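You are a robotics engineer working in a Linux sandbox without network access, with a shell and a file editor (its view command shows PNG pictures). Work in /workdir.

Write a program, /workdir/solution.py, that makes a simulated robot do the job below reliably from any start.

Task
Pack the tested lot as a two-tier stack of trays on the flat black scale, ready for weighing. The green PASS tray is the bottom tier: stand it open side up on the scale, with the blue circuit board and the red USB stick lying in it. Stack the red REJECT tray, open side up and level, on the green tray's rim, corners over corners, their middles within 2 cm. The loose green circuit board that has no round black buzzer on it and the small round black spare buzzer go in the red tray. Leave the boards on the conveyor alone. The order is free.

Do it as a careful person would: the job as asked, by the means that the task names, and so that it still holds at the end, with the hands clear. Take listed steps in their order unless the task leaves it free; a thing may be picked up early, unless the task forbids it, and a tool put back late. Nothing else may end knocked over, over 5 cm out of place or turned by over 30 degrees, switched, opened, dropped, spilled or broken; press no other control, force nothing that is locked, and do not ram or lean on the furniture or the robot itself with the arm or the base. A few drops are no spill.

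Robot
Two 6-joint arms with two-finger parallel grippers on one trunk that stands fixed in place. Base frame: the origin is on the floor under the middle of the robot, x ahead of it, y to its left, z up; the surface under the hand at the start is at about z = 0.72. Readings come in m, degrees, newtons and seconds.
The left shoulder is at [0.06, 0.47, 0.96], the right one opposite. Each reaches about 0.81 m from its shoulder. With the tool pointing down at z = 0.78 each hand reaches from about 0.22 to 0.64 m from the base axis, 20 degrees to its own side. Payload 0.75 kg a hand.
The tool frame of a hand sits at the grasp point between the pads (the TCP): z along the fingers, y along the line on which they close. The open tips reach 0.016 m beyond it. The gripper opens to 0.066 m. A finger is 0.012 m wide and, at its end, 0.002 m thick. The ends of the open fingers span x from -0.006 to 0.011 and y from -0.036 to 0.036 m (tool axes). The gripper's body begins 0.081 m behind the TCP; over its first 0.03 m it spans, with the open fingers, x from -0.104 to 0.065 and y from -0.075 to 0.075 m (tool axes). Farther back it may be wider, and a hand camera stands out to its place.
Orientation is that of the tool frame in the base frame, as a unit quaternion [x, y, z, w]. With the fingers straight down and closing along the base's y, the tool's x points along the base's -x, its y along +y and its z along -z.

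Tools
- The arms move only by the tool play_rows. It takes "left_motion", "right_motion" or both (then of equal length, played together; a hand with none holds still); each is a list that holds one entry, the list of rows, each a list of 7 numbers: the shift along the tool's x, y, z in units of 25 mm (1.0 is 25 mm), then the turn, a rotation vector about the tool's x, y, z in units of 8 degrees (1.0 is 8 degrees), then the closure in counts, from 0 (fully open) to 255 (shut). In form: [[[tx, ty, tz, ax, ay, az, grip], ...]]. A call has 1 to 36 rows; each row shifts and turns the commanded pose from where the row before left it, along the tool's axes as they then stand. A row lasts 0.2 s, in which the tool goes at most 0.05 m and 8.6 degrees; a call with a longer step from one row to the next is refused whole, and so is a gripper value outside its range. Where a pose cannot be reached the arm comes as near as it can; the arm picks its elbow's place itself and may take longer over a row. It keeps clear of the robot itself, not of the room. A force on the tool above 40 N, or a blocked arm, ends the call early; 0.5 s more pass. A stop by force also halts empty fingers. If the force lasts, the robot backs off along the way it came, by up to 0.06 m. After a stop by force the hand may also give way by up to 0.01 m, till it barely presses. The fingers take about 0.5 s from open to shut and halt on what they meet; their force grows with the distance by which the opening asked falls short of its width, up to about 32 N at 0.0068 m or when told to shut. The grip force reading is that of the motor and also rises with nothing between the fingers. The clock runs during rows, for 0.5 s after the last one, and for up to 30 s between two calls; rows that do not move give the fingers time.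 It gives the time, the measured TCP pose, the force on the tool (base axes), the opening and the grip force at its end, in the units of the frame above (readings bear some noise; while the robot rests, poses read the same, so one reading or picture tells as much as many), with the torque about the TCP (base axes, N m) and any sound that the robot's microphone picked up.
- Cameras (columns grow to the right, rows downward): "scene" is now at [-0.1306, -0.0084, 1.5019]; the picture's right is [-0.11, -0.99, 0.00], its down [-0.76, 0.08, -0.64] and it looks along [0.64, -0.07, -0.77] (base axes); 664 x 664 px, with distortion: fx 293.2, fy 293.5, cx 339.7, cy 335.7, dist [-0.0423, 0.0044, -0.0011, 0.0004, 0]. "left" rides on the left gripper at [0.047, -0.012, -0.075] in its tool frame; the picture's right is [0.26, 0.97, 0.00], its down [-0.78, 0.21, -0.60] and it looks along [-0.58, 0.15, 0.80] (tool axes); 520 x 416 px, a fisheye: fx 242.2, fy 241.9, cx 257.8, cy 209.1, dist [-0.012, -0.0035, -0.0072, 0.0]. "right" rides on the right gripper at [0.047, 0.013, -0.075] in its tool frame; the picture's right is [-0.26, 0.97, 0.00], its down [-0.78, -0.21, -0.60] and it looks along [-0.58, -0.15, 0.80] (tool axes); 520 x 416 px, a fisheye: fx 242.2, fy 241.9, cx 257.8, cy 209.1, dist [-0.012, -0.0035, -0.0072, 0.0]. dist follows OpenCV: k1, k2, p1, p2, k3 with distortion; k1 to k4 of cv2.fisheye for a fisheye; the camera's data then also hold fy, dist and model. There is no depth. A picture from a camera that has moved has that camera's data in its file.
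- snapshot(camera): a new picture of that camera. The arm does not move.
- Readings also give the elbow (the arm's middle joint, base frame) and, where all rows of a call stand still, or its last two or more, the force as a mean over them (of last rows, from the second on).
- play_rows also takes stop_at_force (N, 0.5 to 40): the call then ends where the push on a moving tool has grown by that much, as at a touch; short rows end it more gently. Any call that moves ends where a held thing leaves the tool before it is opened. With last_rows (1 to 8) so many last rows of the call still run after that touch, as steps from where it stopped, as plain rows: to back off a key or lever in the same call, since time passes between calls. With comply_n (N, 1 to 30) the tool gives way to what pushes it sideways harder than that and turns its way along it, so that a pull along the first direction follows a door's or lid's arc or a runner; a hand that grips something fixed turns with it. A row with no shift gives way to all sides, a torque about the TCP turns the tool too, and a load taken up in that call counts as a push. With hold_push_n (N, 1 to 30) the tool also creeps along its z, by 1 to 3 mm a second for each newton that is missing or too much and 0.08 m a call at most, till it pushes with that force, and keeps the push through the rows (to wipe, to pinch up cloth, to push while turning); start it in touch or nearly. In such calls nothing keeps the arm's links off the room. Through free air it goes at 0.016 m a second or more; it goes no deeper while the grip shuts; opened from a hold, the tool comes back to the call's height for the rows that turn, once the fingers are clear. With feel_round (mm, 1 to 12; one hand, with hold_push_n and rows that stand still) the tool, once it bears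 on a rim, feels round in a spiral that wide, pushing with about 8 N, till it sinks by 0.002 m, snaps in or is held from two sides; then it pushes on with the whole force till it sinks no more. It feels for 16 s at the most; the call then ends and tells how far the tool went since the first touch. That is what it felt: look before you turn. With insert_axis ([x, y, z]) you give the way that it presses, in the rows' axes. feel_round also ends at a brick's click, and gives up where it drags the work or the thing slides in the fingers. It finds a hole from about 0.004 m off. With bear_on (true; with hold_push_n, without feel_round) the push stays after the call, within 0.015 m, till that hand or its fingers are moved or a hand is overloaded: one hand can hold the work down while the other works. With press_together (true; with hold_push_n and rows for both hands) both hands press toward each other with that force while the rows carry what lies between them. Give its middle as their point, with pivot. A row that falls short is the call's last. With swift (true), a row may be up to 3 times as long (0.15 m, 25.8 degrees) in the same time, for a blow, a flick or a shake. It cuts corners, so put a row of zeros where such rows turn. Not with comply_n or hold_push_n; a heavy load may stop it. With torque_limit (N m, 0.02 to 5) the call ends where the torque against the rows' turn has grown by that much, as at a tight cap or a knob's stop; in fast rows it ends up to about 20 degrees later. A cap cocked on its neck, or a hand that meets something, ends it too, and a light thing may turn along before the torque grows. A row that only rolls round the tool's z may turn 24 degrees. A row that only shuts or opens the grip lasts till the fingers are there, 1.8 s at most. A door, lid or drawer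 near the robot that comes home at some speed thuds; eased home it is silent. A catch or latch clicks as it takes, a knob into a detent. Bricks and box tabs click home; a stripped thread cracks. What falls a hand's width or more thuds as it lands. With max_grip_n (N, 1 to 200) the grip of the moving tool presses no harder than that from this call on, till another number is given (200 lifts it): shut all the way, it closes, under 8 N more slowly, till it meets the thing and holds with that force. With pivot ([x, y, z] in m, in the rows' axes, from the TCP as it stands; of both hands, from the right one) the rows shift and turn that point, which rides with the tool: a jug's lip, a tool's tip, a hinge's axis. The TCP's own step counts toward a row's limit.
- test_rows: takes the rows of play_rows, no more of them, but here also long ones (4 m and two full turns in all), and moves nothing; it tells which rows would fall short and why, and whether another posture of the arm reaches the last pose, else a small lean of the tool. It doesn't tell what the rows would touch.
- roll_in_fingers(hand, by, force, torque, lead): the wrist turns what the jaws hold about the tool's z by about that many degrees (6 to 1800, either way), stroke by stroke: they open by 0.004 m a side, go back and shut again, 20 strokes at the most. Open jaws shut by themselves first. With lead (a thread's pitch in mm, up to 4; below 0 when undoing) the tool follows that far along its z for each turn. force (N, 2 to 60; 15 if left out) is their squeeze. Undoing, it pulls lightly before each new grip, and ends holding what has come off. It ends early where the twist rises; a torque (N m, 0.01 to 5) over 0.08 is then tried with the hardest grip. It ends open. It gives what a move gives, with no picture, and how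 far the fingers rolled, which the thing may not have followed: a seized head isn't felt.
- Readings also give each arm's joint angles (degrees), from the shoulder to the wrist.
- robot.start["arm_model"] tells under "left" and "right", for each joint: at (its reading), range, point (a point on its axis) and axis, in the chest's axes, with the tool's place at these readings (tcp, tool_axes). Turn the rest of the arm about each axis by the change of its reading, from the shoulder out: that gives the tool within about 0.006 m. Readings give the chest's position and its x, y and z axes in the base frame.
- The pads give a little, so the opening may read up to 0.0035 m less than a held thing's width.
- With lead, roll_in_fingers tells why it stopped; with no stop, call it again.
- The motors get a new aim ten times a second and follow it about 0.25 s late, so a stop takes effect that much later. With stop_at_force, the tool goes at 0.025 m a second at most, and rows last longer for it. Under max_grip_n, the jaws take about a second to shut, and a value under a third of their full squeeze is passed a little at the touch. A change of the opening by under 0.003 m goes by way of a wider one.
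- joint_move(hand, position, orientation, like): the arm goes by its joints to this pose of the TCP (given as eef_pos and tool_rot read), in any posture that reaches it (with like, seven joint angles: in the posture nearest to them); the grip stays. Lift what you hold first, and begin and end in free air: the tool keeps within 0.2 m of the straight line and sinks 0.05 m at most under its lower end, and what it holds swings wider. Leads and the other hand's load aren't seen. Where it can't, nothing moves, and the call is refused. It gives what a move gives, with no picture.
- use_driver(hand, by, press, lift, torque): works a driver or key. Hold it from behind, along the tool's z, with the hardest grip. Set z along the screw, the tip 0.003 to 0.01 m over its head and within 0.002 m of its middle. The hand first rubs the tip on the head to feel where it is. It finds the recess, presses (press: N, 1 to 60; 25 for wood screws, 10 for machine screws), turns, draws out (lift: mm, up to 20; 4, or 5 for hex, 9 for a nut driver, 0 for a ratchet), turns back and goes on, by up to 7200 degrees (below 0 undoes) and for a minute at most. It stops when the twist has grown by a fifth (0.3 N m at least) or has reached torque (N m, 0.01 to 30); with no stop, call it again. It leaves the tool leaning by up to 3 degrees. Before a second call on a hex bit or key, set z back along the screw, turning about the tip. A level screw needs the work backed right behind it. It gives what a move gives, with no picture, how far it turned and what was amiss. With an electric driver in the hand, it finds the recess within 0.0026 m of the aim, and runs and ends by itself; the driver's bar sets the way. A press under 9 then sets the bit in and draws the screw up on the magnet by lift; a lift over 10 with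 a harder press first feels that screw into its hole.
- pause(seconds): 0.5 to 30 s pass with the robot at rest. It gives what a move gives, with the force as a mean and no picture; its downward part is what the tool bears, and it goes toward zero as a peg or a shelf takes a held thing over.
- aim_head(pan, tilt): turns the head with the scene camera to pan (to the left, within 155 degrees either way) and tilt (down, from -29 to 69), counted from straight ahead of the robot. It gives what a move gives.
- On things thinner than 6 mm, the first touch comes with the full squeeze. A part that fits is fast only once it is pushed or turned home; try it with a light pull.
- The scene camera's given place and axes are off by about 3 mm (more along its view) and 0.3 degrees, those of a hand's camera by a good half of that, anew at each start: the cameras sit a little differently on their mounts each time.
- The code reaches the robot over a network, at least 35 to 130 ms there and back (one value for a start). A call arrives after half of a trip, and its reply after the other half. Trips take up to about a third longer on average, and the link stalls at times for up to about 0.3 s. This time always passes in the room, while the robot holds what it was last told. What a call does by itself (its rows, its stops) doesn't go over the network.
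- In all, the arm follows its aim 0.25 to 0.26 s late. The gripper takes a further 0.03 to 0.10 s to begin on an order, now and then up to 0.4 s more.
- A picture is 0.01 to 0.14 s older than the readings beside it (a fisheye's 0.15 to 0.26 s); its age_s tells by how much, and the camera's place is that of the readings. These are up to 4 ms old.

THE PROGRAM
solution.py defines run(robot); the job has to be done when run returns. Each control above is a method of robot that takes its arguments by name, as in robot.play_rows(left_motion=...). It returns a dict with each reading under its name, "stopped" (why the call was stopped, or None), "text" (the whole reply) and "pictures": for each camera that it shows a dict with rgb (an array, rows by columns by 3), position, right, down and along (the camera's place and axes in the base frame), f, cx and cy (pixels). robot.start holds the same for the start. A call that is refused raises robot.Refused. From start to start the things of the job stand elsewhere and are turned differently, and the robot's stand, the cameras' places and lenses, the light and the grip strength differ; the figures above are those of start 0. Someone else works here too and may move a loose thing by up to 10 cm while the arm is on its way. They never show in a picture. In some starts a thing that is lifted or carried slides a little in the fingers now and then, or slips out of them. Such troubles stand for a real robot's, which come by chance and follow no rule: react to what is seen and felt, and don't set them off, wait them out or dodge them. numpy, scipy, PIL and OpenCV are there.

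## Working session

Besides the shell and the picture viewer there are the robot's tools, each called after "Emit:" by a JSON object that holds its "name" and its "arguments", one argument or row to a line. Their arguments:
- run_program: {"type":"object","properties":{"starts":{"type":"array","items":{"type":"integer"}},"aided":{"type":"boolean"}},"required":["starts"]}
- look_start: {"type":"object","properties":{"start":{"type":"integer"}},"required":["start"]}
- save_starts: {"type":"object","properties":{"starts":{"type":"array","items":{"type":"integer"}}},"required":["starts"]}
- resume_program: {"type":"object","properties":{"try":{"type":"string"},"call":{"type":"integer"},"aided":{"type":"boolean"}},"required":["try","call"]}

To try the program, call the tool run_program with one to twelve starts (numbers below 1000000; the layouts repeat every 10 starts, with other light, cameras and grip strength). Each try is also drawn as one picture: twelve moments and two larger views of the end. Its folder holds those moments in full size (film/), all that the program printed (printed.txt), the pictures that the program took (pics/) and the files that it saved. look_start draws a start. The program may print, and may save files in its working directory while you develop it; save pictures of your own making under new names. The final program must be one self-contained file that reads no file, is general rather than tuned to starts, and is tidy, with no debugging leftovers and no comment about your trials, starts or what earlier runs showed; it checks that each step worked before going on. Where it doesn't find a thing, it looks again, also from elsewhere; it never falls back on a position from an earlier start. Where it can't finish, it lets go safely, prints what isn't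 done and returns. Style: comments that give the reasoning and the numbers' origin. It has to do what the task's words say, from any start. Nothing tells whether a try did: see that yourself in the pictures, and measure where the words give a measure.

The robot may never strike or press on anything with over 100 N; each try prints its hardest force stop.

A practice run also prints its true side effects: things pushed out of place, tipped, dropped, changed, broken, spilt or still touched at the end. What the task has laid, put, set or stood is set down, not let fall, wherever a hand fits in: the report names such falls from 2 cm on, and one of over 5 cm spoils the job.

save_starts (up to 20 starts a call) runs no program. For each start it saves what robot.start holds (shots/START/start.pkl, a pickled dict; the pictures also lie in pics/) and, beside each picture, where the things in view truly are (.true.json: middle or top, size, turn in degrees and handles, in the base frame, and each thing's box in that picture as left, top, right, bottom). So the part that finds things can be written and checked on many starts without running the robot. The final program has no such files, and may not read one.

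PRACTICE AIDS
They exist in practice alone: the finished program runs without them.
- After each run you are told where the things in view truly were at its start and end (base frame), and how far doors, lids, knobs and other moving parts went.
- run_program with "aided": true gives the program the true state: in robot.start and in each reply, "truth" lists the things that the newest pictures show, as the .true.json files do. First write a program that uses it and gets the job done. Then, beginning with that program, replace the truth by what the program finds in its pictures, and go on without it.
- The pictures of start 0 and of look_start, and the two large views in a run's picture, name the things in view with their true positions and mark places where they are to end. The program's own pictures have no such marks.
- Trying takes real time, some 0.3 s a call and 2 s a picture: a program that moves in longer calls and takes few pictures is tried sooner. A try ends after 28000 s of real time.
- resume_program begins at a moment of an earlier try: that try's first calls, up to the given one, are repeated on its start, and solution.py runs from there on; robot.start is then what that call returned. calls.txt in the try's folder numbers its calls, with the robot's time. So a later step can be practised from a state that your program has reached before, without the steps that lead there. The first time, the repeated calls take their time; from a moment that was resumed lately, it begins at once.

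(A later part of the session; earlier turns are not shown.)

Emit:
{"name": "run_program", "arguments": {
  "starts": [4211,4766,150,152,153,154,155,157,158,159],
  "aided": true
}}

```text
start 4211: the program ran to its end; ended at 458 s after 229 calls; force stops 0; side effects: none; picture: runs/038_start4211/film.png
truly, at the start (base frame, m): pass tray middle [0.354, 0.275, 0.737], turned -91.0 degrees; kitchen scale pan top [0.428, 0.056, 0.738], turned -90.0 degrees; circuit board middle [0.486, 0.192, 0.727], turned 86.0 degrees; pass tray top [0.354, 0.275, 0.723], turned -91.0 degrees; usb stick middle [0.46, -0.325, 0.724], turned -70.0 degrees; reject tray middle [0.35, -0.175, 0.737], turned -90.0 degrees; circuit board without a buzzer middle [0.341, 0.479, 0.726], turned 156.0 degrees; reject tray top [0.35, -0.175, 0.723], turned -90.0 degrees; spare buzzer middle [0.465, -0.251, 0.725], turned -47.0 degrees; kitchen scale tare button middle [0.324, 0.001, 0.739], slid to -0.0 (shut 0.0, open 0.002); kitchen scale middle [0.41, 0.056, 0.729], turned -90.0 degrees; black stop button middle [0.6, 0.33, 0.779], slid to -0.0 (shut 0.0, open 0.005); green start button middle [0.6, 0.39, 0.779], slid to -0.0 (shut 0.0, open 0.005); number five board carrier middle [0.63, 0.106, 0.733], turned 0.0 degrees; red emergency stop middle [0.695, 0.335, 0.799], slid to 0.0 (shut 0.0, open 0.008); station selector middle [0.6, 0.455, 0.784], turned to 60.0 degrees (shut 0.0, open 120.0)
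truly, at the end (base frame, m): pass tray middle [0.419, 0.052, 0.755], turned -91.0 degrees; kitchen scale pan top [0.428, 0.056, 0.738], turned -90.0 degrees; pass tray top [0.419, 0.052, 0.741], turned -91.0 degrees; usb stick middle [0.411, 0.008, 0.746], turned 0.0 degrees; reject tray middle [0.42, 0.053, 0.79], turned -90.0 degrees; circuit board without a buzzer middle [0.422, 0.071, 0.783], turned 179.0 degrees; reject tray top [0.42, 0.053, 0.776], turned -90.0 degrees; spare buzzer middle [0.406, 0.015, 0.782], turned -18.0 degrees; station selector middle [0.6, 0.455, 0.784], turned to 60.0 degrees (shut 0.0, open 120.0); green start button middle [0.6, 0.39, 0.779], slid to -0.0 (shut 0.0, open 0.005); speed dial middle [0.6, 0.525, 0.784], turned to 60.0 degrees (shut 0.0, open 120.0); black stop button middle [0.6, 0.33, 0.779], slid to -0.0 (shut 0.0, open 0.005); direction switch middle [0.6, 0.595, 0.784], turned to 90.0 degrees (shut 0.0, open 90.0)
truly, parts that move: kitchen scale tare button slides from 0 (shut) to 2 (open) mm: -0 at the start, -0 to -0 on the way, -0 at the end; black stop button slides from 0 (shut) to 5 (open) mm: -0 at the start, -0 to -0 on the way, -0 at the end; green start button slides from 0 (shut) to 5 (open) mm: -0 at the start, -0 to -0 on the way, -0 at the end; red emergency stop slides from 0 (shut) to 8 (open) mm: 0 at the start, 0 to 0 on the way, 0 at the end; station selector turns from 0 (shut) to 120 (open) degrees: 60 at the start, 60 to 60 on the way, 60 at the end; speed dial turns from 0 (shut) to 120 (open) degrees: 60 at the start, 60 to 60 on the way, 60 at the end; direction switch turns from 0 (shut) to 90 (open) degrees: 90 at the start, 90 to 90 on the way, 90 at the end; main switch turns from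 0 (shut) to 90 (open) degrees: 90 at the start, 90 to 90 on the way, 90 at the end

start 4766: the program ran to its end; ended at 476 s after 251 calls; force stops 0; side effects: none; picture: runs/038_start4766/film.png
truly, at the start (base frame, m): pass tray middle [0.383, 0.231, 0.737], turned 100.0 degrees; kitchen scale pan top [0.428, 0.041, 0.738], turned -90.0 degrees; circuit board middle [0.546, 0.221, 0.727], turned 145.0 degrees; pass tray top [0.383, 0.231, 0.723], turned 100.0 degrees; usb stick middle [0.52, -0.351, 0.724], turned -8.0 degrees; reject tray middle [0.377, -0.272, 0.737], turned -90.0 degrees; circuit board without a buzzer middle [0.473, 0.396, 0.726], turned -7.0 degrees; reject tray top [0.377, -0.272, 0.723], turned -90.0 degrees; spare buzzer middle [0.526, -0.144, 0.725], turned 100.0 degrees; kitchen scale tare button middle [0.324, -0.014, 0.739], slid to -0.0 (shut 0.0, open 0.002); kitchen scale middle [0.41, 0.041, 0.729], turned -90.0 degrees; black stop button middle [0.6, 0.33, 0.779], slid to -0.0 (shut 0.0, open 0.005); green start button middle [0.6, 0.39, 0.779], slid to -0.0 (shut 0.0, open 0.005); number five board carrier middle [0.63, 0.091, 0.733], turned 0.0 degrees; right switch lead middle [0.774, -0.233, 0.853]; right cylinder cable middle [0.782, -0.191, 0.851]
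truly, at the end (base frame, m): pass tray middle [0.419, 0.037, 0.755], turned 90.0 degrees; kitchen scale pan top [0.428, 0.041, 0.738], turned -90.0 degrees; pass tray top [0.419, 0.037, 0.741], turned 90.0 degrees; reject tray middle [0.419, 0.036, 0.79], turned -89.0 degrees; circuit board without a buzzer middle [0.42, 0.058, 0.783], turned 1.0 degrees; reject tray top [0.419, 0.036, 0.776], turned -89.0 degrees; spare buzzer middle [0.409, 0.001, 0.782], turned 131.0 degrees; station selector middle [0.6, 0.455, 0.784], turned to 60.0 degrees (shut 0.0, open 120.0); green start button middle [0.6, 0.39, 0.779], slid to -0.0 (shut 0.0, open 0.005); speed dial middle [0.6, 0.525, 0.784], turned to 60.0 degrees (shut 0.0, open 120.0); black stop button middle [0.6, 0.33, 0.779], slid to -0.0 (shut 0.0, open 0.005); direction switch middle [0.6, 0.595, 0.784], turned to 90.0 degrees (shut 0.0, open 90.0); kitchen scale tare button middle [0.324, -0.014, 0.739], slid to -0.0 (shut 0.0, open 0.002); red emergency stop middle [0.695, 0.335, 0.799], slid to 0.0 (shut 0.0, open 0.008)
truly, parts that move: kitchen scale tare button slides from 0 (shut) to 2 (open) mm: -0 at the start, -0 to -0 on the way, -0 at the end; black stop button slides from 0 (shut) to 5 (open) mm: -0 at the start, -0 to -0 on the way, -0 at the end; green start button slides from 0 (shut) to 5 (open) mm: -0 at the start, -0 to -0 on the way, -0 at the end; station selector turns from 0 (shut) to 120 (open) degrees: 60 at the start, 60 to 60 on the way, 60 at the end; speed dial turns from 0 (shut) to 120 (open) degrees: 60 at the start, 60 to 60 on the way, 60 at the end; direction switch turns from 0 (shut) to 90 (open) degrees: 90 at the start, 90 to 90 on the way, 90 at the end; main switch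 turns from 0 (shut) to 90 (open) degrees: 90 at the start, 90 to 90 on the way, 90 at the end; red emergency stop slides from 0 (shut) to 8 (open) mm: 0 at the start, 0 to 0 on the way, 0 at the end

start 150: the program ran to its end; ended at 462 s after 242 calls; force stops 0; side effects: none; picture: runs/038_start150/film.png
truly, at the start (base frame, m): pass tray middle [0.38, 0.102, 0.737], turned -90.0 degrees; kitchen scale pan top [0.428, -0.098, 0.738], turned -90.0 degrees; circuit board middle [0.546, 0.141, 0.727], turned -89.0 degrees; pass tray top [0.38, 0.102, 0.723], turned -90.0 degrees; usb stick middle [0.474, -0.226, 0.724], turned 5.0 degrees; reject tray middle [0.378, -0.402, 0.737], turned -90.0 degrees; circuit board without a buzzer middle [0.337, 0.368, 0.726], turned -82.0 degrees; reject tray top [0.378, -0.402, 0.723], turned -90.0 degrees; spare buzzer middle [0.612, -0.239, 0.725], turned -11.0 degrees; kitchen scale tare button middle [0.324, -0.153, 0.739], slid to -0.0 (shut 0.0, open 0.002); kitchen scale middle [0.41, -0.098, 0.729], turned -90.0 degrees; number five board carrier middle [0.63, -0.048, 0.733], turned 0.0 degrees; right switch lead middle [0.774, -0.233, 0.853]; right cylinder cable middle [0.782, -0.191, 0.851]; right fibre loop middle [0.79, -0.29, 0.829]; black stop button middle [0.6, 0.33, 0.779], slid to -0.0 (shut 0.0, open 0.005)
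truly, at the end (base frame, m): pass tray middle [0.419, -0.1, 0.755], turned -90.0 degrees; kitchen scale pan top [0.428, -0.098, 0.738], turned -90.0 degrees; pass tray top [0.419, -0.1, 0.741], turned -90.0 degrees; reject tray middle [0.419, -0.099, 0.79], turned 90.0 degrees; circuit board without a buzzer middle [0.422, -0.08, 0.783], turned 0.0 degrees; reject tray top [0.419, -0.099, 0.776], turned 90.0 degrees; spare buzzer middle [0.429, -0.136, 0.782], turned -40.0 degrees; kitchen scale tare button middle [0.324, -0.153, 0.739], slid to -0.0 (shut 0.0, open 0.002); station selector middle [0.6, 0.455, 0.784], turned to 60.0 degrees (shut 0.0, open 120.0); green start button middle [0.6, 0.39, 0.779], slid to -0.0 (shut 0.0, open 0.005); speed dial middle [0.6, 0.525, 0.784], turned to 60.0 degrees (shut 0.0, open 120.0); black stop button middle [0.6, 0.33, 0.779], slid to -0.0 (shut 0.0, open 0.005); kitchen scale middle [0.41, -0.098, 0.729], turned -90.0 degrees; direction switch middle [0.6, 0.595, 0.784], turned to 90.0 degrees (shut 0.0, open 90.0)
truly, parts that move: kitchen scale tare button slides from 0 (shut) to 2 (open) mm: -0 at the start, -0 to -0 on the way, -0 at the end; black stop button slides from 0 (shut) to 5 (open) mm: -0 at the start, -0 to -0 on the way, -0 at the end; station selector turns from 0 (shut) to 120 (open) degrees: 60 at the start, 60 to 60 on the way, 60 at the end; green start button slides from 0 (shut) to 5 (open) mm: -0 at the start, -0 to -0 on the way, -0 at the end; speed dial turns from 0 (shut) to 120 (open) degrees: 60 at the start, 60 to 60 on the way, 60 at the end; direction switch turns from 0 (shut) to 90 (open) degrees: 90 at the start, 90 to 90 on the way, 90 at the end; red emergency stop slides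 from 0 (shut) to 8 (open) mm: 0 at the start, 0 to 0 on the way, 0 at the end; right near clamp jaw slides from 0 (shut) to 60 (open) mm: 0.3 at the start, 0.3 to 0.3 on the way, 0.3 at the end

start 152: the program ran to its end; ended at 428 s after 230 calls; force stops 0; side effects: none; picture: runs/038_start152/film.png
truly, at the start (base frame, m): pass tray middle [0.294, 0.134, 0.737], turned -89.0 degrees; kitchen scale pan top [0.378, -0.082, 0.738], turned -90.0 degrees; circuit board middle [0.457, 0.101, 0.727], turned 148.0 degrees; pass tray top [0.294, 0.134, 0.723], turned -89.0 degrees; usb stick middle [0.575, -0.283, 0.724], turned -105.0 degrees; reject tray middle [0.365, -0.406, 0.737], turned -90.0 degrees; circuit board without a buzzer middle [0.407, 0.346, 0.726], turned -90.0 degrees; reject tray top [0.365, -0.406, 0.723], turned -90.0 degrees; spare buzzer middle [0.565, -0.17, 0.725], turned -38.0 degrees; black stop button middle [0.55, 0.28, 0.779], slid to -0.0 (shut 0.0, open 0.005); green start button middle [0.55, 0.34, 0.779], slid to -0.0 (shut 0.0, open 0.005); kitchen scale middle [0.36, -0.082, 0.729], turned -90.0 degrees; kitchen scale tare button middle [0.274, -0.137, 0.739], slid to -0.0 (shut 0.0, open 0.002); red emergency stop middle [0.645, 0.285, 0.799], slid to 0.0 (shut 0.0, open 0.008); number five board carrier middle [0.58, -0.032, 0.733], turned 0.0 degrees; station selector middle [0.55, 0.405, 0.784], turned to 60.0 degrees (shut 0.0, open 120.0)
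truly, at the end (base frame, m): pass tray middle [0.373, -0.081, 0.755], turned -90.0 degrees; kitchen scale pan top [0.378, -0.082, 0.738], turned -90.0 degrees; pass tray top [0.373, -0.081, 0.741], turned -90.0 degrees; reject tray middle [0.374, -0.08, 0.79], turned 91.0 degrees; circuit board without a buzzer middle [0.375, -0.064, 0.783], turned 180.0 degrees; reject tray top [0.374, -0.08, 0.776], turned 91.0 degrees; spare buzzer middle [0.386, -0.121, 0.782], turned -37.0 degrees; station selector middle [0.55, 0.405, 0.784], turned to 60.0 degrees (shut 0.0, open 120.0); speed dial middle [0.55, 0.475, 0.784], turned to 60.0 degrees (shut 0.0, open 120.0); direction switch middle [0.55, 0.545, 0.784], turned to 90.0 degrees (shut 0.0, open 90.0); green start button middle [0.55, 0.34, 0.779], slid to -0.0 (shut 0.0, open 0.005); kitchen scale tare button middle [0.274, -0.137, 0.739], slid to -0.0 (shut 0.0, open 0.002); black stop button middle [0.55, 0.28, 0.779], slid to -0.0 (shut 0.0, open 0.005); kitchen scale middle [0.36, -0.082, 0.729], turned -90.0 degrees; red emergency stop middle [0.645, 0.285, 0.799], slid to 0.0 (shut 0.0, open 0.008); blue spot switch middle [0.645, 0.615, 0.784], turned to 90.0 degrees (shut 0.0, open 90.0)
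truly, parts that move: black stop button slides from 0 (shut) to 5 (open) mm: -0 at the start, -0 to -0 on the way, -0 at the end; green start button slides from 0 (shut) to 5 (open) mm: -0 at the start, -0 to -0 on the way, -0 at the end; kitchen scale tare button slides from 0 (shut) to 2 (open) mm: -0 at the start, -0 to -0 on the way, -0 at the end; red emergency stop slides from 0 (shut) to 8 (open) mm: 0 at the start, 0 to 0 on the way, 0 at the end; station selector turns from 0 (shut) to 120 (open) degrees: 60 at the start, 60 to 60 on the way, 60 at the end; speed dial turns from 0 (shut) to 120 (open) degrees: 60 at the start, 60 to 60 on the way, 60 at the end; direction switch turns from 0 (shut) to 90 (open) degrees: 90 at the start, 90 to 90 on the way, 90 at the end; main switch turns from 0 (shut) to 90 (open) degrees: 90 at the start, 90 to 90 on the way, 90 at the end

start 153: the program ran to its end; ended at 473 s after 244 calls; force stops 0; side effects: none; picture: runs/038_start153/film.png
truly, at the start (base frame, m): pass tray middle [0.294, 0.219, 0.737], turned 76.0 degrees; kitchen scale pan top [0.378, 0.023, 0.738], turned -90.0 degrees; circuit board middle [0.45, 0.228, 0.727], turned 155.0 degrees; pass tray top [0.294, 0.219, 0.723], turned 76.0 degrees; usb stick middle [0.375, -0.301, 0.724], turned 65.0 degrees; reject tray middle [0.3, -0.158, 0.737], turned -90.0 degrees; circuit board without a buzzer middle [0.392, 0.421, 0.726], turned -134.0 degrees; reject tray top [0.3, -0.158, 0.723], turned -90.0 degrees; spare buzzer middle [0.562, -0.117, 0.725], turned 47.0 degrees; black stop button middle [0.55, 0.28, 0.779], slid to -0.0 (shut 0.0, open 0.005); green start button middle [0.55, 0.34, 0.779], slid to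 -0.0 (shut 0.0, open 0.005); kitchen scale tare button middle [0.274, -0.032, 0.739], slid to -0.0 (shut 0.0, open 0.002); station selector middle [0.55, 0.405, 0.784], turned to 60.0 degrees (shut 0.0, open 120.0); kitchen scale middle [0.36, 0.023, 0.729], turned -90.0 degrees; speed dial middle [0.55, 0.475, 0.784], turned to 60.0 degrees (shut 0.0, open 120.0); red emergency stop middle [0.645, 0.285, 0.799], slid to 0.0 (shut 0.0, open 0.008)
truly, at the end (base frame, m): pass tray middle [0.375, 0.021, 0.755], turned 90.0 degrees; kitchen scale pan top [0.378, 0.023, 0.738], turned -90.0 degrees; pass tray top [0.375, 0.021, 0.741], turned 90.0 degrees; usb stick middle [0.383, -0.023, 0.746], turned 4.0 degrees; reject tray middle [0.378, 0.022, 0.79], turned -90.0 degrees; circuit board without a buzzer middle [0.375, 0.04, 0.783], turned 180.0 degrees; reject tray top [0.378, 0.022, 0.776], turned -90.0 degrees; spare buzzer middle [0.388, -0.02, 0.782], turned -13.0 degrees; speed dial middle [0.55, 0.475, 0.784], turned to 60.0 degrees (shut 0.0, open 120.0); station selector middle [0.55, 0.405, 0.784], turned to 60.0 degrees (shut 0.0, open 120.0); direction switch middle [0.55, 0.545, 0.784], turned to 90.0 degrees (shut 0.0, open 90.0); green start button middle [0.55, 0.34, 0.779], slid to -0.0 (shut 0.0, open 0.005); black stop button middle [0.55, 0.28, 0.779], slid to -0.0 (shut 0.0, open 0.005); kitchen scale tare button middle [0.274, -0.032, 0.739], slid to -0.0 (shut 0.0, open 0.002); red emergency stop middle [0.645, 0.285, 0.799], slid to 0.0 (shut 0.0, open 0.008); blue spot switch middle [0.645, 0.615, 0.784], turned to 90.0 degrees (shut 0.0, open 90.0)
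truly, parts that move: black stop button slides from 0 (shut) to 5 (open) mm: -0 at the start, -0 to -0 on the way, -0 at the end; green start button slides from 0 (shut) to 5 (open) mm: -0 at the start, -0 to -0 on the way, -0 at the end; kitchen scale tare button slides from 0 (shut) to 2 (open) mm: -0 at the start, -0 to -0 on the way, -0 at the end; station selector turns from 0 (shut) to 120 (open) degrees: 60 at the start, 60 to 60 on the way, 60 at the end; speed dial turns from 0 (shut) to 120 (open) degrees: 60 at the start, 60 to 60 on the way, 60 at the end; red emergency stop slides from 0 (shut) to 8 (open) mm: 0 at the start, 0 to 0 on the way, 0 at the end; direction switch turns from 0 (shut) to 90 (open) degrees: 90 at the start, 90 to 90 on the way, 90 at the end; main switch turns from 0 (shut) to 90 (open) degrees: 90 at the start, 90 to 90 on the way, 90 at the end
Trying again, as a move was stopped in row 9 (left hand): the held thing left the tool; the commanded pose is now the measured one.

start 154: the program ran to its end; ended at 445 s after 243 calls; force stops 0; side effects: none; picture: runs/038_start154/film.png
truly, at the start (base frame, m): pass tray middle [0.38, 0.154, 0.737], turned -90.0 degrees; kitchen scale pan top [0.428, -0.046, 0.738], turned -90.0 degrees; circuit board middle [0.495, 0.171, 0.727], turned 0.0 degrees; pass tray top [0.38, 0.154, 0.723], turned -90.0 degrees; usb stick middle [0.571, -0.342, 0.724], turned 155.0 degrees; reject tray middle [0.36, -0.314, 0.737], turned -90.0 degrees; circuit board without a buzzer middle [0.414, 0.321, 0.726], turned 144.0 degrees; reject tray top [0.36, -0.314, 0.723], turned -90.0 degrees; spare buzzer middle [0.55, -0.109, 0.725], turned -87.0 degrees; kitchen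 scale tare button middle [0.324, -0.101, 0.739], slid to -0.0 (shut 0.0, open 0.002); kitchen scale middle [0.41, -0.046, 0.729], turned -90.0 degrees; black stop button middle [0.6, 0.33, 0.779], slid to -0.0 (shut 0.0, open 0.005); green start button middle [0.6, 0.39, 0.779], slid to -0.0 (shut 0.0, open 0.005); red emergency stop middle [0.695, 0.335, 0.799], slid to 0.0 (shut 0.0, open 0.008); station selector middle [0.6, 0.455, 0.784], turned to 60.0 degrees (shut 0.0, open 120.0); number five board carrier middle [0.63, 0.004, 0.733], turned 0.0 degrees
truly, at the end (base frame, m): pass tray middle [0.42, -0.045, 0.755], turned -90.0 degrees; kitchen scale pan top [0.428, -0.046, 0.738], turned -90.0 degrees; pass tray top [0.42, -0.045, 0.741], turned -90.0 degrees; reject tray middle [0.42, -0.046, 0.79], turned -90.0 degrees; circuit board without a buzzer middle [0.419, -0.024, 0.783], turned 179.0 degrees; reject tray top [0.42, -0.046, 0.776], turned -90.0 degrees; spare buzzer middle [0.434, -0.085, 0.782], turned -179.0 degrees; station selector middle [0.6, 0.455, 0.784], turned to 60.0 degrees (shut 0.0, open 120.0); green start button middle [0.6, 0.39, 0.779], slid to -0.0 (shut 0.0, open 0.005); kitchen scale tare button middle [0.324, -0.101, 0.739], slid to -0.0 (shut 0.0, open 0.002); speed dial middle [0.6, 0.525, 0.784], turned to 60.0 degrees (shut 0.0, open 120.0); black stop button middle [0.6, 0.33, 0.779], slid to -0.0 (shut 0.0, open 0.005); direction switch middle [0.6, 0.595, 0.784], turned to 90.0 degrees (shut 0.0, open 90.0); kitchen scale middle [0.41, -0.046, 0.729], turned -90.0 degrees; red emergency stop middle [0.695, 0.335, 0.799], slid to 0.0 (shut 0.0, open 0.008)
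truly, parts that move: kitchen scale tare button slides from 0 (shut) to 2 (open) mm: -0 at the start, -0 to -0 on the way, -0 at the end; black stop button slides from 0 (shut) to 5 (open) mm: -0 at the start, -0 to -0 on the way, -0 at the end; green start button slides from 0 (shut) to 5 (open) mm: -0 at the start, -0 to -0 on the way, -0 at the end; red emergency stop slides from 0 (shut) to 8 (open) mm: 0 at the start, 0 to 0 on the way, 0 at the end; station selector turns from 0 (shut) to 120 (open) degrees: 60 at the start, 60 to 60 on the way, 60 at the end; speed dial turns from 0 (shut) to 120 (open) degrees: 60 at the start, 60 to 60 on the way, 60 at the end; direction switch turns from 0 (shut) to 90 (open) degrees: 90 at the start, 90 to 90 on the way, 90 at the end; main switch turns from 0 (shut) to 90 (open) degrees: 90 at the start, 90 to 90 on the way, 90 at the end

start 155: the program ran to its end; ended at 408 s after 220 calls; force stops 0; side effects: none; picture: runs/038_start155/film.png
truly, at the start (base frame, m): pass tray middle [0.304, 0.098, 0.737], turned -175.0 degrees; kitchen scale pan top [0.378, -0.09, 0.738], turned -90.0 degrees; circuit board middle [0.526, 0.157, 0.727], turned 90.0 degrees; pass tray top [0.304, 0.098, 0.723], turned -175.0 degrees; usb stick middle [0.496, -0.336, 0.724], turned -40.0 degrees; reject tray middle [0.331, -0.336, 0.737], turned -90.0 degrees; circuit board without a buzzer middle [0.305, 0.235, 0.726], turned -52.0 degrees; reject tray top [0.331, -0.336, 0.723], turned -90.0 degrees; spare buzzer middle [0.45, -0.24, 0.725], turned 177.0 degrees; kitchen scale tare button middle [0.274, -0.145, 0.739], slid to -0.0 (shut 0.0, open 0.002); kitchen scale middle [0.36, -0.09,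 0.729], turned -90.0 degrees; number five board carrier middle [0.58, -0.04, 0.733], turned 0.0 degrees; black stop button middle [0.55, 0.33, 0.779], slid to -0.0 (shut 0.0, open 0.005); left second amplifier lead middle [0.741, 0.133, 0.846]; green start button middle [0.55, 0.39, 0.779], slid to -0.0 (shut 0.0, open 0.005); red emergency stop middle [0.645, 0.335, 0.799], slid to 0.0 (shut 0.0, open 0.008)
truly, at the end (base frame, m): pass tray middle [0.376, -0.091, 0.755], turned -90.0 degrees; kitchen scale pan top [0.378, -0.09, 0.738], turned -90.0 degrees; pass tray top [0.376, -0.091, 0.741], turned -90.0 degrees; reject tray middle [0.38, -0.09, 0.79], turned -90.0 degrees; circuit board without a buzzer middle [0.379, -0.072, 0.783], turned -1.0 degrees; reject tray top [0.38, -0.09, 0.776], turned -90.0 degrees; spare buzzer middle [0.361, -0.13, 0.782], turned -154.0 degrees; station selector middle [0.55, 0.455, 0.784], turned to 60.0 degrees (shut 0.0, open 120.0); kitchen scale tare button middle [0.274, -0.145, 0.739], slid to -0.0 (shut 0.0, open 0.002); green start button middle [0.55, 0.39, 0.779], slid to -0.0 (shut 0.0, open 0.005); speed dial middle [0.55, 0.525, 0.784], turned to 60.0 degrees (shut 0.0, open 120.0); black stop button middle [0.55, 0.33, 0.779], slid to -0.0 (shut 0.0, open 0.005); kitchen scale middle [0.36, -0.09, 0.729], turned -90.0 degrees; main switch middle [0.55, 0.665, 0.784], turned to 90.0 degrees (shut 0.0, open 90.0); red emergency stop middle [0.645, 0.335, 0.799], slid to 0.0 (shut 0.0, open 0.008)
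truly, parts that move: kitchen scale tare button slides from 0 (shut) to 2 (open) mm: -0 at the start, -0 to -0 on the way, -0 at the end; black stop button slides from 0 (shut) to 5 (open) mm: -0 at the start, -0 to -0 on the way, -0 at the end; green start button slides from 0 (shut) to 5 (open) mm: -0 at the start, -0 to -0 on the way, -0 at the end; red emergency stop slides from 0 (shut) to 8 (open) mm: 0 at the start, 0 to 0 on the way, 0 at the end; station selector turns from 0 (shut) to 120 (open) degrees: 60 at the start, 60 to 60 on the way, 60 at the end; speed dial turns from 0 (shut) to 120 (open) degrees: 60 at the start, 60 to 60 on the way, 60 at the end; direction switch turns from 0 (shut) to 90 (open) degrees: 90 at the start, 90 to 90 on the way, 90 at the end; right near clamp jaw slides from 0 (shut) to 60 (open) mm: 0.3 at the start, 0.3 to 0.3 on the way, 0.3 at the end

start 157: the program ran to its end; ended at 414 s after 211 calls; force stops 0; side effects: none; picture: runs/038_start157/film.png
truly, at the start (base frame, m): pass tray middle [0.363, 0.213, 0.737], turned -174.0 degrees; kitchen scale pan top [0.378, -0.116, 0.738], turned -90.0 degrees; circuit board middle [0.468, 0.099, 0.727], turned 90.0 degrees; pass tray top [0.363, 0.213, 0.723], turned -174.0 degrees; usb stick middle [0.514, -0.249, 0.724], turned -29.0 degrees; reject tray middle [0.346, -0.367, 0.737], turned -90.0 degrees; circuit board without a buzzer middle [0.368, 0.357, 0.726], turned 174.0 degrees; reject tray top [0.346, -0.367, 0.723], turned -90.0 degrees; spare buzzer middle [0.462, -0.26, 0.725], turned 29.0 degrees; kitchen scale tare button middle [0.274, -0.171, 0.739], slid to -0.0 (shut 0.0, open 0.002); kitchen scale middle [0.36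, -0.116, 0.729], turned -90.0 degrees; black stop button middle [0.55, 0.28, 0.779], slid to -0.0 (shut 0.0, open 0.005); green start button middle [0.55, 0.34, 0.779], slid to -0.0 (shut 0.0, open 0.005); red emergency stop middle [0.645, 0.285, 0.799], slid to 0.0 (shut 0.0, open 0.008); station selector middle [0.55, 0.405, 0.784], turned to 60.0 degrees (shut 0.0, open 120.0); number five board carrier middle [0.58, -0.066, 0.733], turned 0.0 degrees
truly, at the end (base frame, m): pass tray middle [0.367, -0.114, 0.755], turned 89.0 degrees; kitchen scale pan top [0.378, -0.116, 0.738], turned -90.0 degrees; pass tray top [0.367, -0.114, 0.741], turned 89.0 degrees; reject tray middle [0.369, -0.114, 0.79], turned 89.0 degrees; circuit board without a buzzer middle [0.371, -0.097, 0.783], turned 179.0 degrees; reject tray top [0.369, -0.114, 0.776], turned 89.0 degrees; spare buzzer middle [0.358, -0.155, 0.782], turned 58.0 degrees; station selector middle [0.55, 0.405, 0.784], turned to 60.0 degrees (shut 0.0, open 120.0); kitchen scale tare button middle [0.274, -0.171, 0.739], slid to -0.0 (shut 0.0, open 0.002); speed dial middle [0.55, 0.475, 0.784], turned to 60.0 degrees (shut 0.0, open 120.0); green start button middle [0.55, 0.34, 0.779], slid to -0.0 (shut 0.0, open 0.005); direction switch middle [0.55, 0.545, 0.784], turned to 90.0 degrees (shut 0.0, open 90.0); black stop button middle [0.55, 0.28, 0.779], slid to -0.0 (shut 0.0, open 0.005); kitchen scale middle [0.36, -0.116, 0.729], turned -90.0 degrees; red emergency stop middle [0.645, 0.285, 0.799], slid to 0.0 (shut 0.0, open 0.008); blue spot switch middle [0.645, 0.615, 0.784], turned to 90.0 degrees (shut 0.0, open 90.0)
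truly, parts that move: kitchen scale tare button slides from 0 (shut) to 2 (open) mm: -0 at the start, -0 to -0 on the way, -0 at the end; black stop button slides from 0 (shut) to 5 (open) mm: -0 at the start, -0 to -0 on the way, -0 at the end; green start button slides from 0 (shut) to 5 (open) mm: -0 at the start, -0 to -0 on the way, -0 at the end; red emergency stop slides from 0 (shut) to 8 (open) mm: 0 at the start, 0 to 0 on the way, 0 at the end; station selector turns from 0 (shut) to 120 (open) degrees: 60 at the start, 60 to 60 on the way, 60 at the end; speed dial turns from 0 (shut) to 120 (open) degrees: 60 at the start, 60 to 60 on the way, 60 at the end; direction switch turns from 0 (shut) to 90 (open) degrees: 90 at the start, 90 to 90 on the way, 90 at the end; right near clamp jaw slides from 0 (shut) to 60 (open) mm: 0.3 at the start, 0.3 to 0.3 on the way, 0.3 at the end

start 158: the program ran to its end; ended at 485 s after 247 calls; force stops 0; side effects: none; picture: runs/038_start158/film.png
truly, at the start (base frame, m): pass tray middle [0.298, 0.158, 0.737], turned 100.0 degrees; kitchen scale pan top [0.407, -0.05, 0.738], turned -90.0 degrees; circuit board middle [0.483, 0.155, 0.727], turned 113.0 degrees; pass tray top [0.298, 0.158, 0.723], turned 100.0 degrees; usb stick middle [0.465, -0.292, 0.724], turned -174.0 degrees; reject tray middle [0.299, -0.365, 0.737], turned -90.0 degrees; circuit board without a buzzer middle [0.455, 0.359, 0.726], turned -85.0 degrees; reject tray top [0.299, -0.365, 0.723], turned -90.0 degrees; black stop button middle [0.55, 0.28, 0.779], slid to -0.0 (shut 0.0, open 0.005); kitchen scale tare button middle [0.303, -0.105, 0.739], slid to -0.0 (shut 0.0, open 0.002); kitchen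 scale middle [0.389, -0.05, 0.729], turned -90.0 degrees; green start button middle [0.55, 0.34, 0.779], slid to -0.0 (shut 0.0, open 0.005); red emergency stop middle [0.645, 0.285, 0.799], slid to 0.0 (shut 0.0, open 0.008); station selector middle [0.55, 0.405, 0.784], turned to 60.0 degrees (shut 0.0, open 120.0); number five board carrier middle [0.609, 0.0, 0.733], turned 0.0 degrees; left switch lead middle [0.724, 0.217, 0.853]
truly, at the end (base frame, m): pass tray middle [0.401, -0.048, 0.755], turned -90.0 degrees; kitchen scale pan top [0.407, -0.05, 0.738], turned -90.0 degrees; pass tray top [0.401, -0.048, 0.741], turned -90.0 degrees; reject tray middle [0.4, -0.047, 0.79], turned 90.0 degrees; circuit board without a buzzer middle [0.403, -0.025, 0.783], turned -180.0 degrees; reject tray top [0.4, -0.047, 0.776], turned 90.0 degrees; spare buzzer middle [0.412, -0.084, 0.782], turned 172.0 degrees; speed dial middle [0.55, 0.475, 0.784], turned to 60.0 degrees (shut 0.0, open 120.0); station selector middle [0.55, 0.405, 0.784], turned to 60.0 degrees (shut 0.0, open 120.0); direction switch middle [0.55, 0.545, 0.784], turned to 90.0 degrees (shut 0.0, open 90.0); green start button middle [0.55, 0.34, 0.779], slid to -0.0 (shut 0.0, open 0.005); black stop button middle [0.55, 0.28, 0.779], slid to -0.0 (shut 0.0, open 0.005); kitchen scale tare button middle [0.303, -0.105, 0.739], slid to -0.0 (shut 0.0, open 0.002); red emergency stop middle [0.645, 0.285, 0.799], slid to 0.0 (shut 0.0, open 0.008); blue spot switch middle [0.645, 0.615, 0.784], turned to 90.0 degrees (shut 0.0, open 90.0); right clamp valve middle [0.55, 0.745, 0.784], turned to 0.0 degrees (shut 0.0, open 90.0)
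truly, parts that move: black stop button slides from 0 (shut) to 5 (open) mm: -0 at the start, -0 to -0 on the way, -0 at the end; kitchen scale tare button slides from 0 (shut) to 2 (open) mm: -0 at the start, -0 to -0 on the way, -0 at the end; green start button slides from 0 (shut) to 5 (open) mm: -0 at the start, -0 to -0 on the way, -0 at the end; red emergency stop slides from 0 (shut) to 8 (open) mm: 0 at the start, 0 to 0 on the way, 0 at the end; station selector turns from 0 (shut) to 120 (open) degrees: 60 at the start, 60 to 60 on the way, 60 at the end; speed dial turns from 0 (shut) to 120 (open) degrees: 60 at the start, 60 to 60 on the way, 60 at the end; direction switch turns from 0 (shut) to 90 (open) degrees: 90 at the start, 90 to 90 on the way, 90 at the end; main switch turns from 0 (shut) to 90 (open) degrees: 90 at the start, 90 to 90 on the way, 90 at the end
Trying again, as a move was stopped in row 12 (left hand): the held thing left the tool; the commanded pose is now the measured one.

start 159: the program ran to its end; ended at 443 s after 228 calls; force stops 0; side effects: none; picture: runs/038_start159/film.png
truly, at the start (base frame, m): pass tray middle [0.347, 0.221, 0.737], turned -107.0 degrees; kitchen scale pan top [0.395, 0.0, 0.738], turned -90.0 degrees; circuit board middle [0.597, 0.196, 0.727], turned -129.0 degrees; pass tray top [0.347, 0.221, 0.723], turned -107.0 degrees; usb stick middle [0.568, -0.347, 0.724], turned 168.0 degrees; reject tray middle [0.36, -0.296, 0.737], turned -90.0 degrees; circuit board without a buzzer middle [0.477, 0.331, 0.726], turned 7.0 degrees; reject tray top [0.36, -0.296, 0.723], turned -90.0 degrees; spare buzzer middle [0.401, -0.111, 0.725], turned 0.0 degrees;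 kitchen scale middle [0.377, 0.0, 0.729], turned -90.0 degrees; kitchen scale tare button middle [0.291, -0.055, 0.739], slid to -0.0 (shut 0.0, open 0.002); black stop button middle [0.6, 0.33, 0.779], slid to -0.0 (shut 0.0, open 0.005); number five board carrier middle [0.597, 0.05, 0.733], turned 0.0 degrees; green start button middle [0.6, 0.39, 0.779], slid to -0.0 (shut 0.0, open 0.005); red emergency stop middle [0.695, 0.335, 0.799], slid to 0.0 (shut 0.0, open 0.008); station selector middle [0.6, 0.455, 0.784], turned to 60.0 degrees (shut 0.0, open 120.0)
truly, at the end (base frame, m): pass tray middle [0.384, -0.004, 0.755], turned -90.0 degrees; kitchen scale pan top [0.395, 0.0, 0.738], turned -90.0 degrees; pass tray top [0.384, -0.004, 0.741], turned -90.0 degrees; reject tray middle [0.385, -0.002, 0.79], turned -90.0 degrees; circuit board without a buzzer middle [0.384, 0.019, 0.783], turned 0.0 degrees; reject tray top [0.385, -0.002, 0.776], turned -90.0 degrees; spare buzzer middle [0.396, -0.043, 0.782], turned -24.0 degrees; station selector middle [0.6, 0.455, 0.784], turned to 60.0 degrees (shut 0.0, open 120.0); green start button middle [0.6, 0.39, 0.779], slid to -0.0 (shut 0.0, open 0.005); speed dial middle [0.6, 0.525, 0.784], turned to 60.0 degrees (shut 0.0, open 120.0); black stop button middle [0.6, 0.33, 0.779], slid to -0.0 (shut 0.0, open 0.005); direction switch middle [0.6, 0.595, 0.784], turned to 90.0 degrees (shut 0.0, open 90.0); kitchen scale tare button middle [0.291, -0.055, 0.739], slid to -0.0 (shut 0.0, open 0.002); red emergency stop middle [0.695, 0.335, 0.799], slid to 0.0 (shut 0.0, open 0.008)
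truly, parts that move: kitchen scale tare button slides from 0 (shut) to 2 (open) mm: -0 at the start, -0 to -0 on the way, -0 at the end; black stop button slides from 0 (shut) to 5 (open) mm: -0 at the start, -0 to -0 on the way, -0 at the end; green start button slides from 0 (shut) to 5 (open) mm: -0 at the start, -0 to -0 on the way, -0 at the end; red emergency stop slides from 0 (shut) to 8 (open) mm: 0 at the start, 0 to 0 on the way, 0 at the end; station selector turns from 0 (shut) to 120 (open) degrees: 60 at the start, 60 to 60 on the way, 60 at the end; speed dial turns from 0 (shut) to 120 (open) degrees: 60 at the start, 60 to 60 on the way, 60 at the end; direction switch turns from 0 (shut) to 90 (open) degrees: 90 at the start, 90 to 90 on the way, 90 at the end; main switch turns from 0 (shut) to 90 (open) degrees: 90 at the start, 90 to 90 on the way, 90 at the end
```

```bash
cd /workdir && for d in runs/038_*; do echo == $d; grep "TROUBLE\|TRUE MOVE\|END" $d/log.txt | cut -c1-330; grep "stack off" $d/log.txt | head -1 | cut -c1-200;  grep -c "stack off" $d/log.txt; done
```

```text
== runs/038_start150
[14] TRUE MOVE pass tray [15. 51.  0.] tilt 0
[242] END cpu 61 t 462.3 | buzzer [-37. -10.   4.  50.] tilt 0 | green tray [  9.  -2.  18. -90.] tilt 0 | USB stick [ 44.  18.   4. -90.] tilt 0 | blue board [-21.  -2.   4.  -2.] tilt 0 | red tray [-1.  0. 35.  0.] tilt 0 | green board [19. -3.  4.  0.] tilt 0
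[140]    stack off [-4.2  3.1 30.2 -1.7 -0.3  2. ] true [-4.  4. 30.  2.  0.] 1
5
== runs/038_start152
[230] END cpu 57 t 427.7 | buzzer [-41.2 -11.3   4.   52. ] tilt 0 | green tray [ 13.   1.  18. -90.] tilt 0 | USB stick [48. -3.  4. 89.] tilt 0 | blue board [-17.  -1.   4.  -0.] tilt 0 | red tray [-1.  1. 35.  1.] tilt 0 | green board [16.  -1.3  4.  -1. ] tilt 0
[119]    stack off [ 1.1 -6.6 32.8 -1.6 -0.   0.6] true [ 1. -6. 30.  1.  0.] 2
8
== runs/038_start153
[86] TROUBLE a move was stopped in row 9 (left hand): the held thing left the tool; the commanded pose is now the measured one
[244] END cpu 70 t 473.3 | buzzer [42. 10.  4. 77.] tilt 0 | green tray [ 15.  -2.  18. -90.] tilt 0 | USB stick [-45.  -7.   4. -86.] tilt 0 | blue board [17. -1.  4.  0.] tilt 0 | red tray [ 1. -3. 35.  0.] tilt 0 | green board [-18.  -3.   4.  -0.] tilt 0
[148]    stack off [ 0.2  5.2 32.4  0.4  0.6 -0.6] true [ 1.  5. 33. -1.  0.] 0
5
== runs/038_start154
[243] END cpu 63 t 444.8 | buzzer [ 39.  14.   4. -89.] tilt 0 | green tray [ 10.   1.  18. -90.] tilt 0 | USB stick [ 40.  11.   4. -90.] tilt 0 | blue board [-21.   2.   4.  -1.] tilt 0 | red tray [ 1.  0. 35.  0.] tilt 0 | green board [-22.  -1.   4.  -1.] tilt 0
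[170]    stack off [-4.4  0.4 37.  -0.9  1.   3.8] true [-4.  1. 34.  4.  0.] 3
8
== runs/038_start155
[182] TRUE MOVE reject tray [3. 2. 0.] tilt 0
[220] END cpu 62 t 407.9 | buzzer [ 40. -19.   4. -64.] tilt 0 | green tray [ 16.  -1.  18. -90.] tilt 0 | USB stick [ 42.  -8.   4. -88.] tilt 0 | blue board [-20.  -4.   4.  -2.] tilt 0 | red tray [-1.  4. 35.  0.] tilt 0 | green board [-18.  -1.   4.  -1.] tilt 0
[120]    stack off [ 1.   0.4 35.8 -0.7  0.2  0.5] true [ 1.  1. 36.  1.  0.] 1
5
== runs/038_start157
[64] TRUE MOVE pass tray [ 0. -3.  0.] tilt 0
[211] END cpu 62 t 413.6 | buzzer [-41.2  10.3   4.  -31. ] tilt 0 | green tray [ 7.  2. 18. 89.] tilt 0 | USB stick [-43.2   9.2   4.  -90. ] tilt 0 | blue board [17.  -0.7  4.   0. ] tilt 0 | red tray [ 0. -2. 35.  0.] tilt 0 | green board [17.  -1.7  4.   0. ] tilt 0
[116]    stack off [ 0.5  2.4 34.9 -0.4 -0.1  1.7] true [ 1.  2. 36.  2.  0.] 0
5
== runs/038_start158
[18] TROUBLE a move was stopped in row 12 (left hand): the held thing left the tool; the commanded pose is now the measured one
[87] TRUE MOVE pass tray [2. 3. 0.] tilt 0
[247] END cpu 75 t 484.5 | buzzer [-37. -12.   4.  82.] tilt 0 | green tray [ 12.   2.  18. -90.] tilt 0 | USB stick [43.  7.  4. 89.] tilt 0 | blue board [-24.   0.   4.   0.] tilt 0 | red tray [-1. -1. 35.  0.] tilt 0 | green board [22. -3.  4.  0.] tilt 0
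[141]    stack off [ 5.1  4.  33.4  0.1 -0.1 -0.1] true [ 4.  4. 32.  0.  0.] 1
5
== runs/038_start159
[113] TRUE MOVE reject tray [62. 18.  0.] tilt 0
[228] END cpu 64 t 443.3 | buzzer [41. 11.  4. 66.] tilt 0 | green tray [  7.  -4.  18. -90.] tilt 0 | USB stick [ 44.   4.   4. -90.] tilt 0 | blue board [-19.   2.   4.  -1.] tilt 0 | red tray [-2.  1. 35.  0.] tilt 0 | green board [-21.  -1.   4.   0.] tilt 0
[134]    stack off [ 3.7 -7.8 33.5 -2.   0.4  0.3] true [ 4. -7. 30.  0.  0.] 3
5
== runs/038_start4211
[41] TRUE MOVE usb stick [45. 37.  0.] tilt 0
[229] END cpu 68 t 457.6 | buzzer [ 38. -14.   4.  72.] tilt 0 | green tray [ 9. -4. 18. 89.] tilt 0 | USB stick [ 44.1  -7.2   4.  -89. ] tilt 0 | blue board [-17.1   4.7   4.    0. ] tilt 0 | red tray [-1.  1. 35.  1.] tilt 0 | green board [-18.   2.   4.  -1.] tilt 0
[129]    stack off [ 6.8  0.5 37.1 -0.4 -0.3 -2.1] true [ 7.  1. 36. -2.  0.] 2
5
== runs/038_start4766
[13] TRUE MOVE pass tray [30.  0.  0.] tilt 0
[120] TRUE MOVE pass tray [ 4. -4.  0.] tilt 0
[120] TRUE MOVE usb stick [ 4. -4.  0.] tilt 0
[251] END cpu 64 t 476.1 | buzzer [ 34.8 -10.6   4.   40. ] tilt 0 | green tray [  9.  -4.  18. -90.] tilt 0 | USB stick [-43.   4.   4.  89.] tilt 0 | blue board [22. -1.  4.  0.] tilt 0 | red tray [-1.  0. 35.  1.] tilt 0 | green board [-22.    1.4   4.    0. ] tilt 0
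[137]    stack off [ 4.3 -2.3 33.9 -1.2  0.1 -1.1] true [ 4. -2. 33. -1.  0.] 2
8
```

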